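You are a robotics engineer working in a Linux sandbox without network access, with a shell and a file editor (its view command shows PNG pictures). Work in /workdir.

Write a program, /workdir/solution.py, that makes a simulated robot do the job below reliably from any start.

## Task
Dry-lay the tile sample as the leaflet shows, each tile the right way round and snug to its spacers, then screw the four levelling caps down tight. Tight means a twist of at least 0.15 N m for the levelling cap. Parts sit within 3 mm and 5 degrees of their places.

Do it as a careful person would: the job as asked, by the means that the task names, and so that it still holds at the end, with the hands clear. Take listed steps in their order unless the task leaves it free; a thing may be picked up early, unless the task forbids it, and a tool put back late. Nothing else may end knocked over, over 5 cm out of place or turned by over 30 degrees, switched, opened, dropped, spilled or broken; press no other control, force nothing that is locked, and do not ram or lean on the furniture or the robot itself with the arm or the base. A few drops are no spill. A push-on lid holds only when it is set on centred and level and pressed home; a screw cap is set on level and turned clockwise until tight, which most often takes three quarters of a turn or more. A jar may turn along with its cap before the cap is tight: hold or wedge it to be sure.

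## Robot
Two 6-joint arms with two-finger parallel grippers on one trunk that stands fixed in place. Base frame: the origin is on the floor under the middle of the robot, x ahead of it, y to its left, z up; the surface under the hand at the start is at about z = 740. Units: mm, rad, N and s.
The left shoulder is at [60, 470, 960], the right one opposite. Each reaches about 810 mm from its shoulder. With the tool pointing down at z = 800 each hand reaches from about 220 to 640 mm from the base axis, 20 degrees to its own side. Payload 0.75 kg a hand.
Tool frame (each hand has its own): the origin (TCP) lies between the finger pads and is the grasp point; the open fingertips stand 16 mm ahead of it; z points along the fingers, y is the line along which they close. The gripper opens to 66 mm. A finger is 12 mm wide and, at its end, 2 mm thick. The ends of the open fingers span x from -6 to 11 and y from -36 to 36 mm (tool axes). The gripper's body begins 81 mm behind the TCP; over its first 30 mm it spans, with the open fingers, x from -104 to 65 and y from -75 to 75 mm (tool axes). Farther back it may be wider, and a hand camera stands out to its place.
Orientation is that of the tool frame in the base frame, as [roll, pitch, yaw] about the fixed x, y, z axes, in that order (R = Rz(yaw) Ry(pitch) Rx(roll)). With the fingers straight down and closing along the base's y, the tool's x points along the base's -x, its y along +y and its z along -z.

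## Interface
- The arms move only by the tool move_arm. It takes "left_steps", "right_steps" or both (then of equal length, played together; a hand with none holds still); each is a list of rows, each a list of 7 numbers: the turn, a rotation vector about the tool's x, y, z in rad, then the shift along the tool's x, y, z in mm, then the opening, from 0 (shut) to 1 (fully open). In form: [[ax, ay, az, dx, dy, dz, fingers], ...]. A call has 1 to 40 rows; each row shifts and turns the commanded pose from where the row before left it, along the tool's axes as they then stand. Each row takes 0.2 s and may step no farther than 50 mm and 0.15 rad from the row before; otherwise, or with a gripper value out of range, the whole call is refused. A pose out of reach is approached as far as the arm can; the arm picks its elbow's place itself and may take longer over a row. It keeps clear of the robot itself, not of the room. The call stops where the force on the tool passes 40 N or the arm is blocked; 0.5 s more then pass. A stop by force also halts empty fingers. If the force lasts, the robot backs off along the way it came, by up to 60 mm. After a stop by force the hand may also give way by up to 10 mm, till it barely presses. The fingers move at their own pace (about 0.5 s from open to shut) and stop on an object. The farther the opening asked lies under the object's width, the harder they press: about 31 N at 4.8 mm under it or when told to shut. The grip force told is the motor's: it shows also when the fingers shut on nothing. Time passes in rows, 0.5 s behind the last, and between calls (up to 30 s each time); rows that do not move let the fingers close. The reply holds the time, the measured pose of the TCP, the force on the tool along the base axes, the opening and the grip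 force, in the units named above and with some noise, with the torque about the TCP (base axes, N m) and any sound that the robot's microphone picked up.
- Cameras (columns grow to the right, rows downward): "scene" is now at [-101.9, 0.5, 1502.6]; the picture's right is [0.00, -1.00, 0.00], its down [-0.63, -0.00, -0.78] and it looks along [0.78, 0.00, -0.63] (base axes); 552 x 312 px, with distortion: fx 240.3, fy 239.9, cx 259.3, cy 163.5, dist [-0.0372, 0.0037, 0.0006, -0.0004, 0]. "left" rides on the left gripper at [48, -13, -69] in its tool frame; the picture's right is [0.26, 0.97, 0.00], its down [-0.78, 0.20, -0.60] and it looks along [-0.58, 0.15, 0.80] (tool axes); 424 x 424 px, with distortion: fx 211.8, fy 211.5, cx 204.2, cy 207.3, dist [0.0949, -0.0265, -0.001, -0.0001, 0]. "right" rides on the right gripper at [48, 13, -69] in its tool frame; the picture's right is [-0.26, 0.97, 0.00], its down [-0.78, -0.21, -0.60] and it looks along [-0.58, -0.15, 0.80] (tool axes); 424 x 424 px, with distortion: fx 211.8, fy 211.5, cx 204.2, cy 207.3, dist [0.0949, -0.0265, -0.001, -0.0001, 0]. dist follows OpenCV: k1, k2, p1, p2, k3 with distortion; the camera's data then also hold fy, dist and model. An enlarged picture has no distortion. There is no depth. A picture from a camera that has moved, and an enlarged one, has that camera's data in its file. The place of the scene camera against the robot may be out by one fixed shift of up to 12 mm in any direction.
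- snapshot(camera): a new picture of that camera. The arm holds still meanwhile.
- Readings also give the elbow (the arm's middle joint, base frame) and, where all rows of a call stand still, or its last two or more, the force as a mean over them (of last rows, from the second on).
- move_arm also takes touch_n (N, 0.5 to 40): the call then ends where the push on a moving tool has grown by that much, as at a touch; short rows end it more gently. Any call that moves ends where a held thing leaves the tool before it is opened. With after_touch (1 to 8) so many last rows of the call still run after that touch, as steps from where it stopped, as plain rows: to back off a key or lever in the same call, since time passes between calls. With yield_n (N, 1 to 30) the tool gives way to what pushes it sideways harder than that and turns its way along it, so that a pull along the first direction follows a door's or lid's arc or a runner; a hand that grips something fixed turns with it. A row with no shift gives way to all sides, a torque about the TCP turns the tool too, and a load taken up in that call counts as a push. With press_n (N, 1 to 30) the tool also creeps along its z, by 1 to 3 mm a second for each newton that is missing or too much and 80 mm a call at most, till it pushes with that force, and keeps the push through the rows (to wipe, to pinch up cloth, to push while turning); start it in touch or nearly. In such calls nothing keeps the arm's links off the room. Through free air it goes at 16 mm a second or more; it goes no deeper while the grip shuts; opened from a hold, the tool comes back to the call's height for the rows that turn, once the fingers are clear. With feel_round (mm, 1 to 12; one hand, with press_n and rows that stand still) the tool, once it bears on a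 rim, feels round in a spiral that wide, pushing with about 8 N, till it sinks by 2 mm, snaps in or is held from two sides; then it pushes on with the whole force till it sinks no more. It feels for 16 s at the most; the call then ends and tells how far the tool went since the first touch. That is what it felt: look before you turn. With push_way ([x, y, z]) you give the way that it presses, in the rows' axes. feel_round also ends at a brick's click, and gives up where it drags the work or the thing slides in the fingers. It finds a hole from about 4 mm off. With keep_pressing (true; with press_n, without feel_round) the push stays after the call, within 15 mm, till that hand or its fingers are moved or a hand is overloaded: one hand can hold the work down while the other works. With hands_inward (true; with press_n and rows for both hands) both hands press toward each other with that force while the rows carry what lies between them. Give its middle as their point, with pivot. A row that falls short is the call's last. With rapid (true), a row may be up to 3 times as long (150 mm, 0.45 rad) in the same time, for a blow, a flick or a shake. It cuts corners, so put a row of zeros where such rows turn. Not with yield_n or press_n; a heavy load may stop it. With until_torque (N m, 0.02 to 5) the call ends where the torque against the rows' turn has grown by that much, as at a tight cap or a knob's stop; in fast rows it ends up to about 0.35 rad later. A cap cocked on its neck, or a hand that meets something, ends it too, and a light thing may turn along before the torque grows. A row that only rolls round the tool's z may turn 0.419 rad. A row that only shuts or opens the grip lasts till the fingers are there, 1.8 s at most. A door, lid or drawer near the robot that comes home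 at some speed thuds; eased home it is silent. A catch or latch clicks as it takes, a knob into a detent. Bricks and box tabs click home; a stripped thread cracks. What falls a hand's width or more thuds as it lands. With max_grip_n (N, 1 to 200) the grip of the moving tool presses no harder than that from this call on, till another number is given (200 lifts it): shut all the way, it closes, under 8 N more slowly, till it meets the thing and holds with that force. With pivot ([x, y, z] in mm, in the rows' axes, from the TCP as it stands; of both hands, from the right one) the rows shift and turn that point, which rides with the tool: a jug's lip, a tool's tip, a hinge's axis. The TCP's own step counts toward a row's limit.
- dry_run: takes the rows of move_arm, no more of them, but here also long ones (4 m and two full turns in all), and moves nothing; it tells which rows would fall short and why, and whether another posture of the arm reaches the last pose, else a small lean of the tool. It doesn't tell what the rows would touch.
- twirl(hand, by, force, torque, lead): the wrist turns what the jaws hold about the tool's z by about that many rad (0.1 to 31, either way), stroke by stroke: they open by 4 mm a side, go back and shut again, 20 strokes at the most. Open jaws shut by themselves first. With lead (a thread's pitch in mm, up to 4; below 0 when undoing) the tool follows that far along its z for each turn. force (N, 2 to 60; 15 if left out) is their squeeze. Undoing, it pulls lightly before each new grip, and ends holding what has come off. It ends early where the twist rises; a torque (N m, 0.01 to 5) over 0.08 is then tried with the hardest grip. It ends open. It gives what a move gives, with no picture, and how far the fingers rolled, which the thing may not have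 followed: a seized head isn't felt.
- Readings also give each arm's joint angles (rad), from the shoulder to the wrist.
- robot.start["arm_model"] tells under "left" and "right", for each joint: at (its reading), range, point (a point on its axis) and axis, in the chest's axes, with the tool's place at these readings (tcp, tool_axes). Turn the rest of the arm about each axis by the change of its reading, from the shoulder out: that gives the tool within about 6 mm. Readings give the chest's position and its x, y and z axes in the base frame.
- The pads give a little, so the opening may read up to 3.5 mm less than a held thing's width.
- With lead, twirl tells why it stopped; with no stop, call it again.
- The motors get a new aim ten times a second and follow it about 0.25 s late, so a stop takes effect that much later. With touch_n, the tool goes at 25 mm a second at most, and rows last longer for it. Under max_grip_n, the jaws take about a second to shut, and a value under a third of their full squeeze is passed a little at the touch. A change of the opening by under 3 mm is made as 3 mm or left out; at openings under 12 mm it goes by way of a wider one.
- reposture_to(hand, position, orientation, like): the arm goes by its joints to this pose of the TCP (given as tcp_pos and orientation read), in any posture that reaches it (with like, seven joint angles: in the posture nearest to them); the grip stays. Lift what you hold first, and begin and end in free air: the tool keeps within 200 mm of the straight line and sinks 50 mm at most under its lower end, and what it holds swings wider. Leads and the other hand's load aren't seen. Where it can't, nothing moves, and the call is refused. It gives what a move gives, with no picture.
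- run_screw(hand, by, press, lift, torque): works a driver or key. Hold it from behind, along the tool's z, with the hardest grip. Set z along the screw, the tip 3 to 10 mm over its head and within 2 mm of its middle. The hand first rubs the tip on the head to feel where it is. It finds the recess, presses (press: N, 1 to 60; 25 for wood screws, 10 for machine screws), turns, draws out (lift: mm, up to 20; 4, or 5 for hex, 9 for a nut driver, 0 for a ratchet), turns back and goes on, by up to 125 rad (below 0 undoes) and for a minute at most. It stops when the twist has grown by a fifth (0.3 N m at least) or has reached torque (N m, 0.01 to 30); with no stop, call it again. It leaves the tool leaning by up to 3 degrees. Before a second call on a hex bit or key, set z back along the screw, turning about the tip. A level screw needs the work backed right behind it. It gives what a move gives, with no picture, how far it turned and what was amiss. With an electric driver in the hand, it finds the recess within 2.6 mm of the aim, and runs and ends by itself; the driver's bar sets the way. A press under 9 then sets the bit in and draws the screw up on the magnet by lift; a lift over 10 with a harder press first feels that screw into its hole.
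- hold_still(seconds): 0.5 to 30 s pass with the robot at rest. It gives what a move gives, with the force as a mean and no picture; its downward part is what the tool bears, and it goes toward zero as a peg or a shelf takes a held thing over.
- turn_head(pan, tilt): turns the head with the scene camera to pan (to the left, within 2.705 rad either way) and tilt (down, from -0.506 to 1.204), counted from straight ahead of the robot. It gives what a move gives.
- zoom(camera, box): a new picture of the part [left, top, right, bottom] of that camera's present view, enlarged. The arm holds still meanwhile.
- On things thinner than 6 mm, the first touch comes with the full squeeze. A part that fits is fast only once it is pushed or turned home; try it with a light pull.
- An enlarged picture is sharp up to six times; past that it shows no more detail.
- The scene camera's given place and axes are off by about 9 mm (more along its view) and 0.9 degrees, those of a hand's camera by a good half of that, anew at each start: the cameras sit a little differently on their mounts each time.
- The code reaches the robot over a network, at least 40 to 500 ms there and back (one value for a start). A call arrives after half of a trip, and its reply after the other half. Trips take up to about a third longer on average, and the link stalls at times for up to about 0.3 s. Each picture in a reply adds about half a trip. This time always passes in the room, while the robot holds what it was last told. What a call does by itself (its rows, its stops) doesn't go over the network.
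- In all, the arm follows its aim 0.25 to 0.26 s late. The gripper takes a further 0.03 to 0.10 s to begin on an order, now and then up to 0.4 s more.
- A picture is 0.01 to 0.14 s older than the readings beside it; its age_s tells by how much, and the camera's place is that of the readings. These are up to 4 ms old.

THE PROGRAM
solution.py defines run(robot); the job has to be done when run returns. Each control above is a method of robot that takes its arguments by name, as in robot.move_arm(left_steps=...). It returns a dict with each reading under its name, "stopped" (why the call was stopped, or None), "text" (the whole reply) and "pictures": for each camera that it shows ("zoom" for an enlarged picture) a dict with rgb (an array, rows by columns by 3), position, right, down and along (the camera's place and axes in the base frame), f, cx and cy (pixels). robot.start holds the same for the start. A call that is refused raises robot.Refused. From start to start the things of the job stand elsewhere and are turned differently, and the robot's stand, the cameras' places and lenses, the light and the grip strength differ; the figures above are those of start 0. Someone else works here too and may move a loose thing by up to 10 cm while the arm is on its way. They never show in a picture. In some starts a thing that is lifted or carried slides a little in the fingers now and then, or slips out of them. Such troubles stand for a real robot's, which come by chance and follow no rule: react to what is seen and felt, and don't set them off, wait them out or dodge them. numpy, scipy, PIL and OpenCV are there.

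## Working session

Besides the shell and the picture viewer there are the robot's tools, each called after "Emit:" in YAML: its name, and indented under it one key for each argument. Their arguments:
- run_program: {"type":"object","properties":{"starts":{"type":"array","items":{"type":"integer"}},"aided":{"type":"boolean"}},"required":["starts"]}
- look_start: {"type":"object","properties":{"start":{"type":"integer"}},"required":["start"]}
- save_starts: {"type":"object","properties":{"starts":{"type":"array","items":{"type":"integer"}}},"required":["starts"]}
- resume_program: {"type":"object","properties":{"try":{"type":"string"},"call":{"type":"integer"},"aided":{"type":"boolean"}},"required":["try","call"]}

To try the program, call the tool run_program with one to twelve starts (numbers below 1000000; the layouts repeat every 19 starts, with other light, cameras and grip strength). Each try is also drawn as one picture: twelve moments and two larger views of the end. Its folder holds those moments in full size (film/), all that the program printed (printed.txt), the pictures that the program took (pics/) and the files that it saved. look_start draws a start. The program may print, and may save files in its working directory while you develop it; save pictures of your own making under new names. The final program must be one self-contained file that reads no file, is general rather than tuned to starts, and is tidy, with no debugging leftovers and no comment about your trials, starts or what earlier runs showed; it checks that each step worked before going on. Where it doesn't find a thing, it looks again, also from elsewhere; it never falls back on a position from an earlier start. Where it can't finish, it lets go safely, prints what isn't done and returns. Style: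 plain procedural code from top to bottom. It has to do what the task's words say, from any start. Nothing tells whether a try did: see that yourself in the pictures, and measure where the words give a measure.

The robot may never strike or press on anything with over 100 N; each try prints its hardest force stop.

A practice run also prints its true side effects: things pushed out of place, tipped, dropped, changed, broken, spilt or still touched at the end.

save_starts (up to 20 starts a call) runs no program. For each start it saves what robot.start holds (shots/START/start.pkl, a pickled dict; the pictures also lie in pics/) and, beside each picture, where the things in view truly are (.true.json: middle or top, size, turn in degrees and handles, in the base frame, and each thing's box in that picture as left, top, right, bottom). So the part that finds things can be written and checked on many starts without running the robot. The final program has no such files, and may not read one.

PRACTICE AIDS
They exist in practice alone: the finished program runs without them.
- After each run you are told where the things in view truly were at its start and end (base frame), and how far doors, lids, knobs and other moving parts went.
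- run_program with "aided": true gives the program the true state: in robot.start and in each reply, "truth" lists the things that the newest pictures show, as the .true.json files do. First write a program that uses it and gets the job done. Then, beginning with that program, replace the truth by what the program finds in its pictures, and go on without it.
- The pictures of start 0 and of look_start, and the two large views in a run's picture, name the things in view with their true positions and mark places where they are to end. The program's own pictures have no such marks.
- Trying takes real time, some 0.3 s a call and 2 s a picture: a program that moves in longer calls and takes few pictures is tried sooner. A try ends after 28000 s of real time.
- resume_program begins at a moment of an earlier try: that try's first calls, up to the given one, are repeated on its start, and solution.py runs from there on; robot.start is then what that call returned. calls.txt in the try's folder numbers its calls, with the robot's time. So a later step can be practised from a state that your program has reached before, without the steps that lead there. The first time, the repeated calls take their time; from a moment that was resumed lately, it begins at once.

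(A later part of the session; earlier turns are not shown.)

View /workdir/t.png

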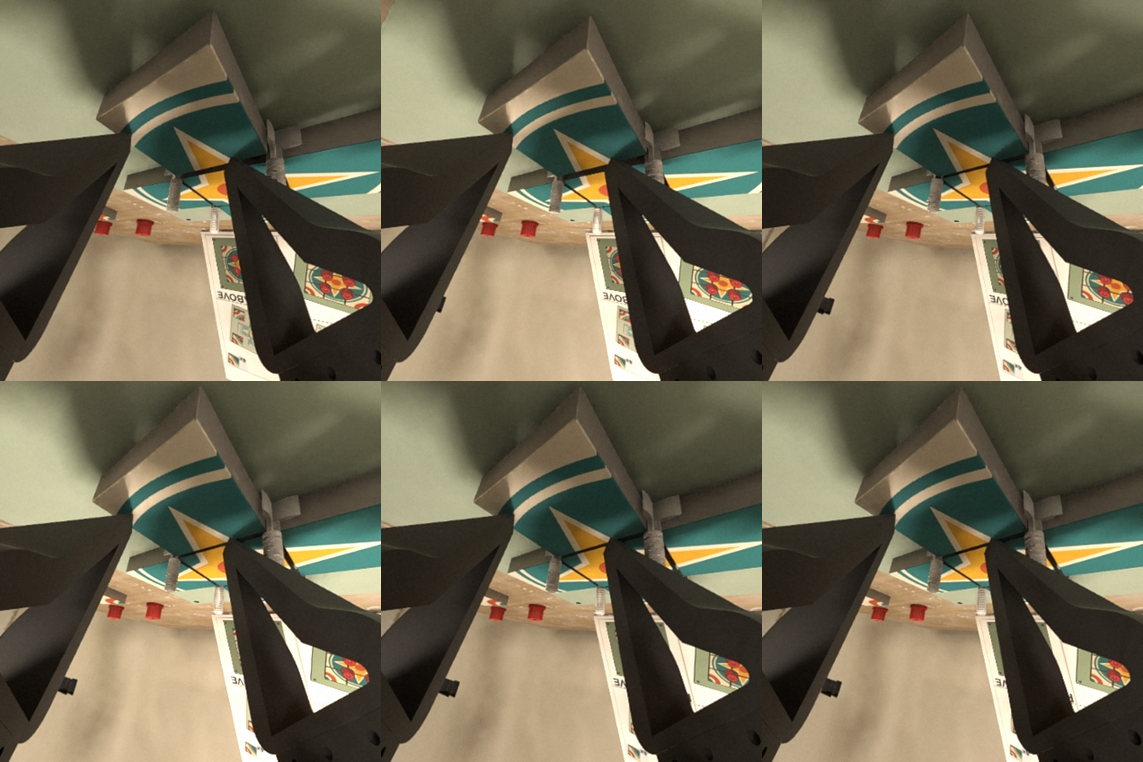

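```bash
cd /workdir && md5sum solution.py runs/055_start234/solution.py && grep -c "DEV\|pickle\|open(\|truth" solution.py; python3 - <<'P'
import glob
from PIL import Image, ImageDraw
ims=[]
for d in sorted(glob.glob('runs/055_start*')):
    f=sorted(glob.glob(d+'/pics/*zoom*.png'),key=lambda s:int(s.split('/')[-1].split('_')[0]))[-1]
    im=Image.open(f).convert('RGB'); w,h=im.size
    im=im.crop((int(w*.2),0,int(w*.8),h)).resize((264,251)); ImageDraw.Draw(im).text((4,4),d[-3:],fill='white'); ims.append(im)
M=Image.new('RGB',(264*4,251*3))
for i,im in enumerate(ims): M.paste(im,(i%4*264,i//4*251))
M.save('t.png')
P
```

```text
3b1f82bdbb8f9e169d7b905cddf5bbda  solution.py
3b1f82bdbb8f9e169d7b905cddf5bbda  runs/055_start234/solution.py
0
```

View /workdir/t.png

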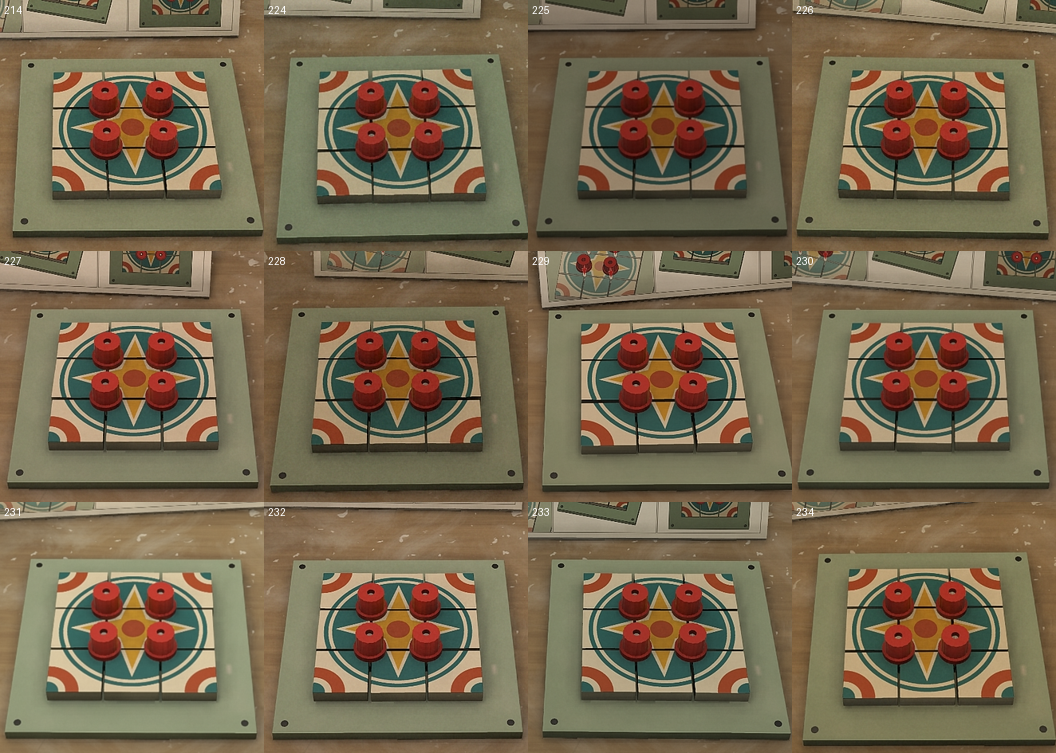

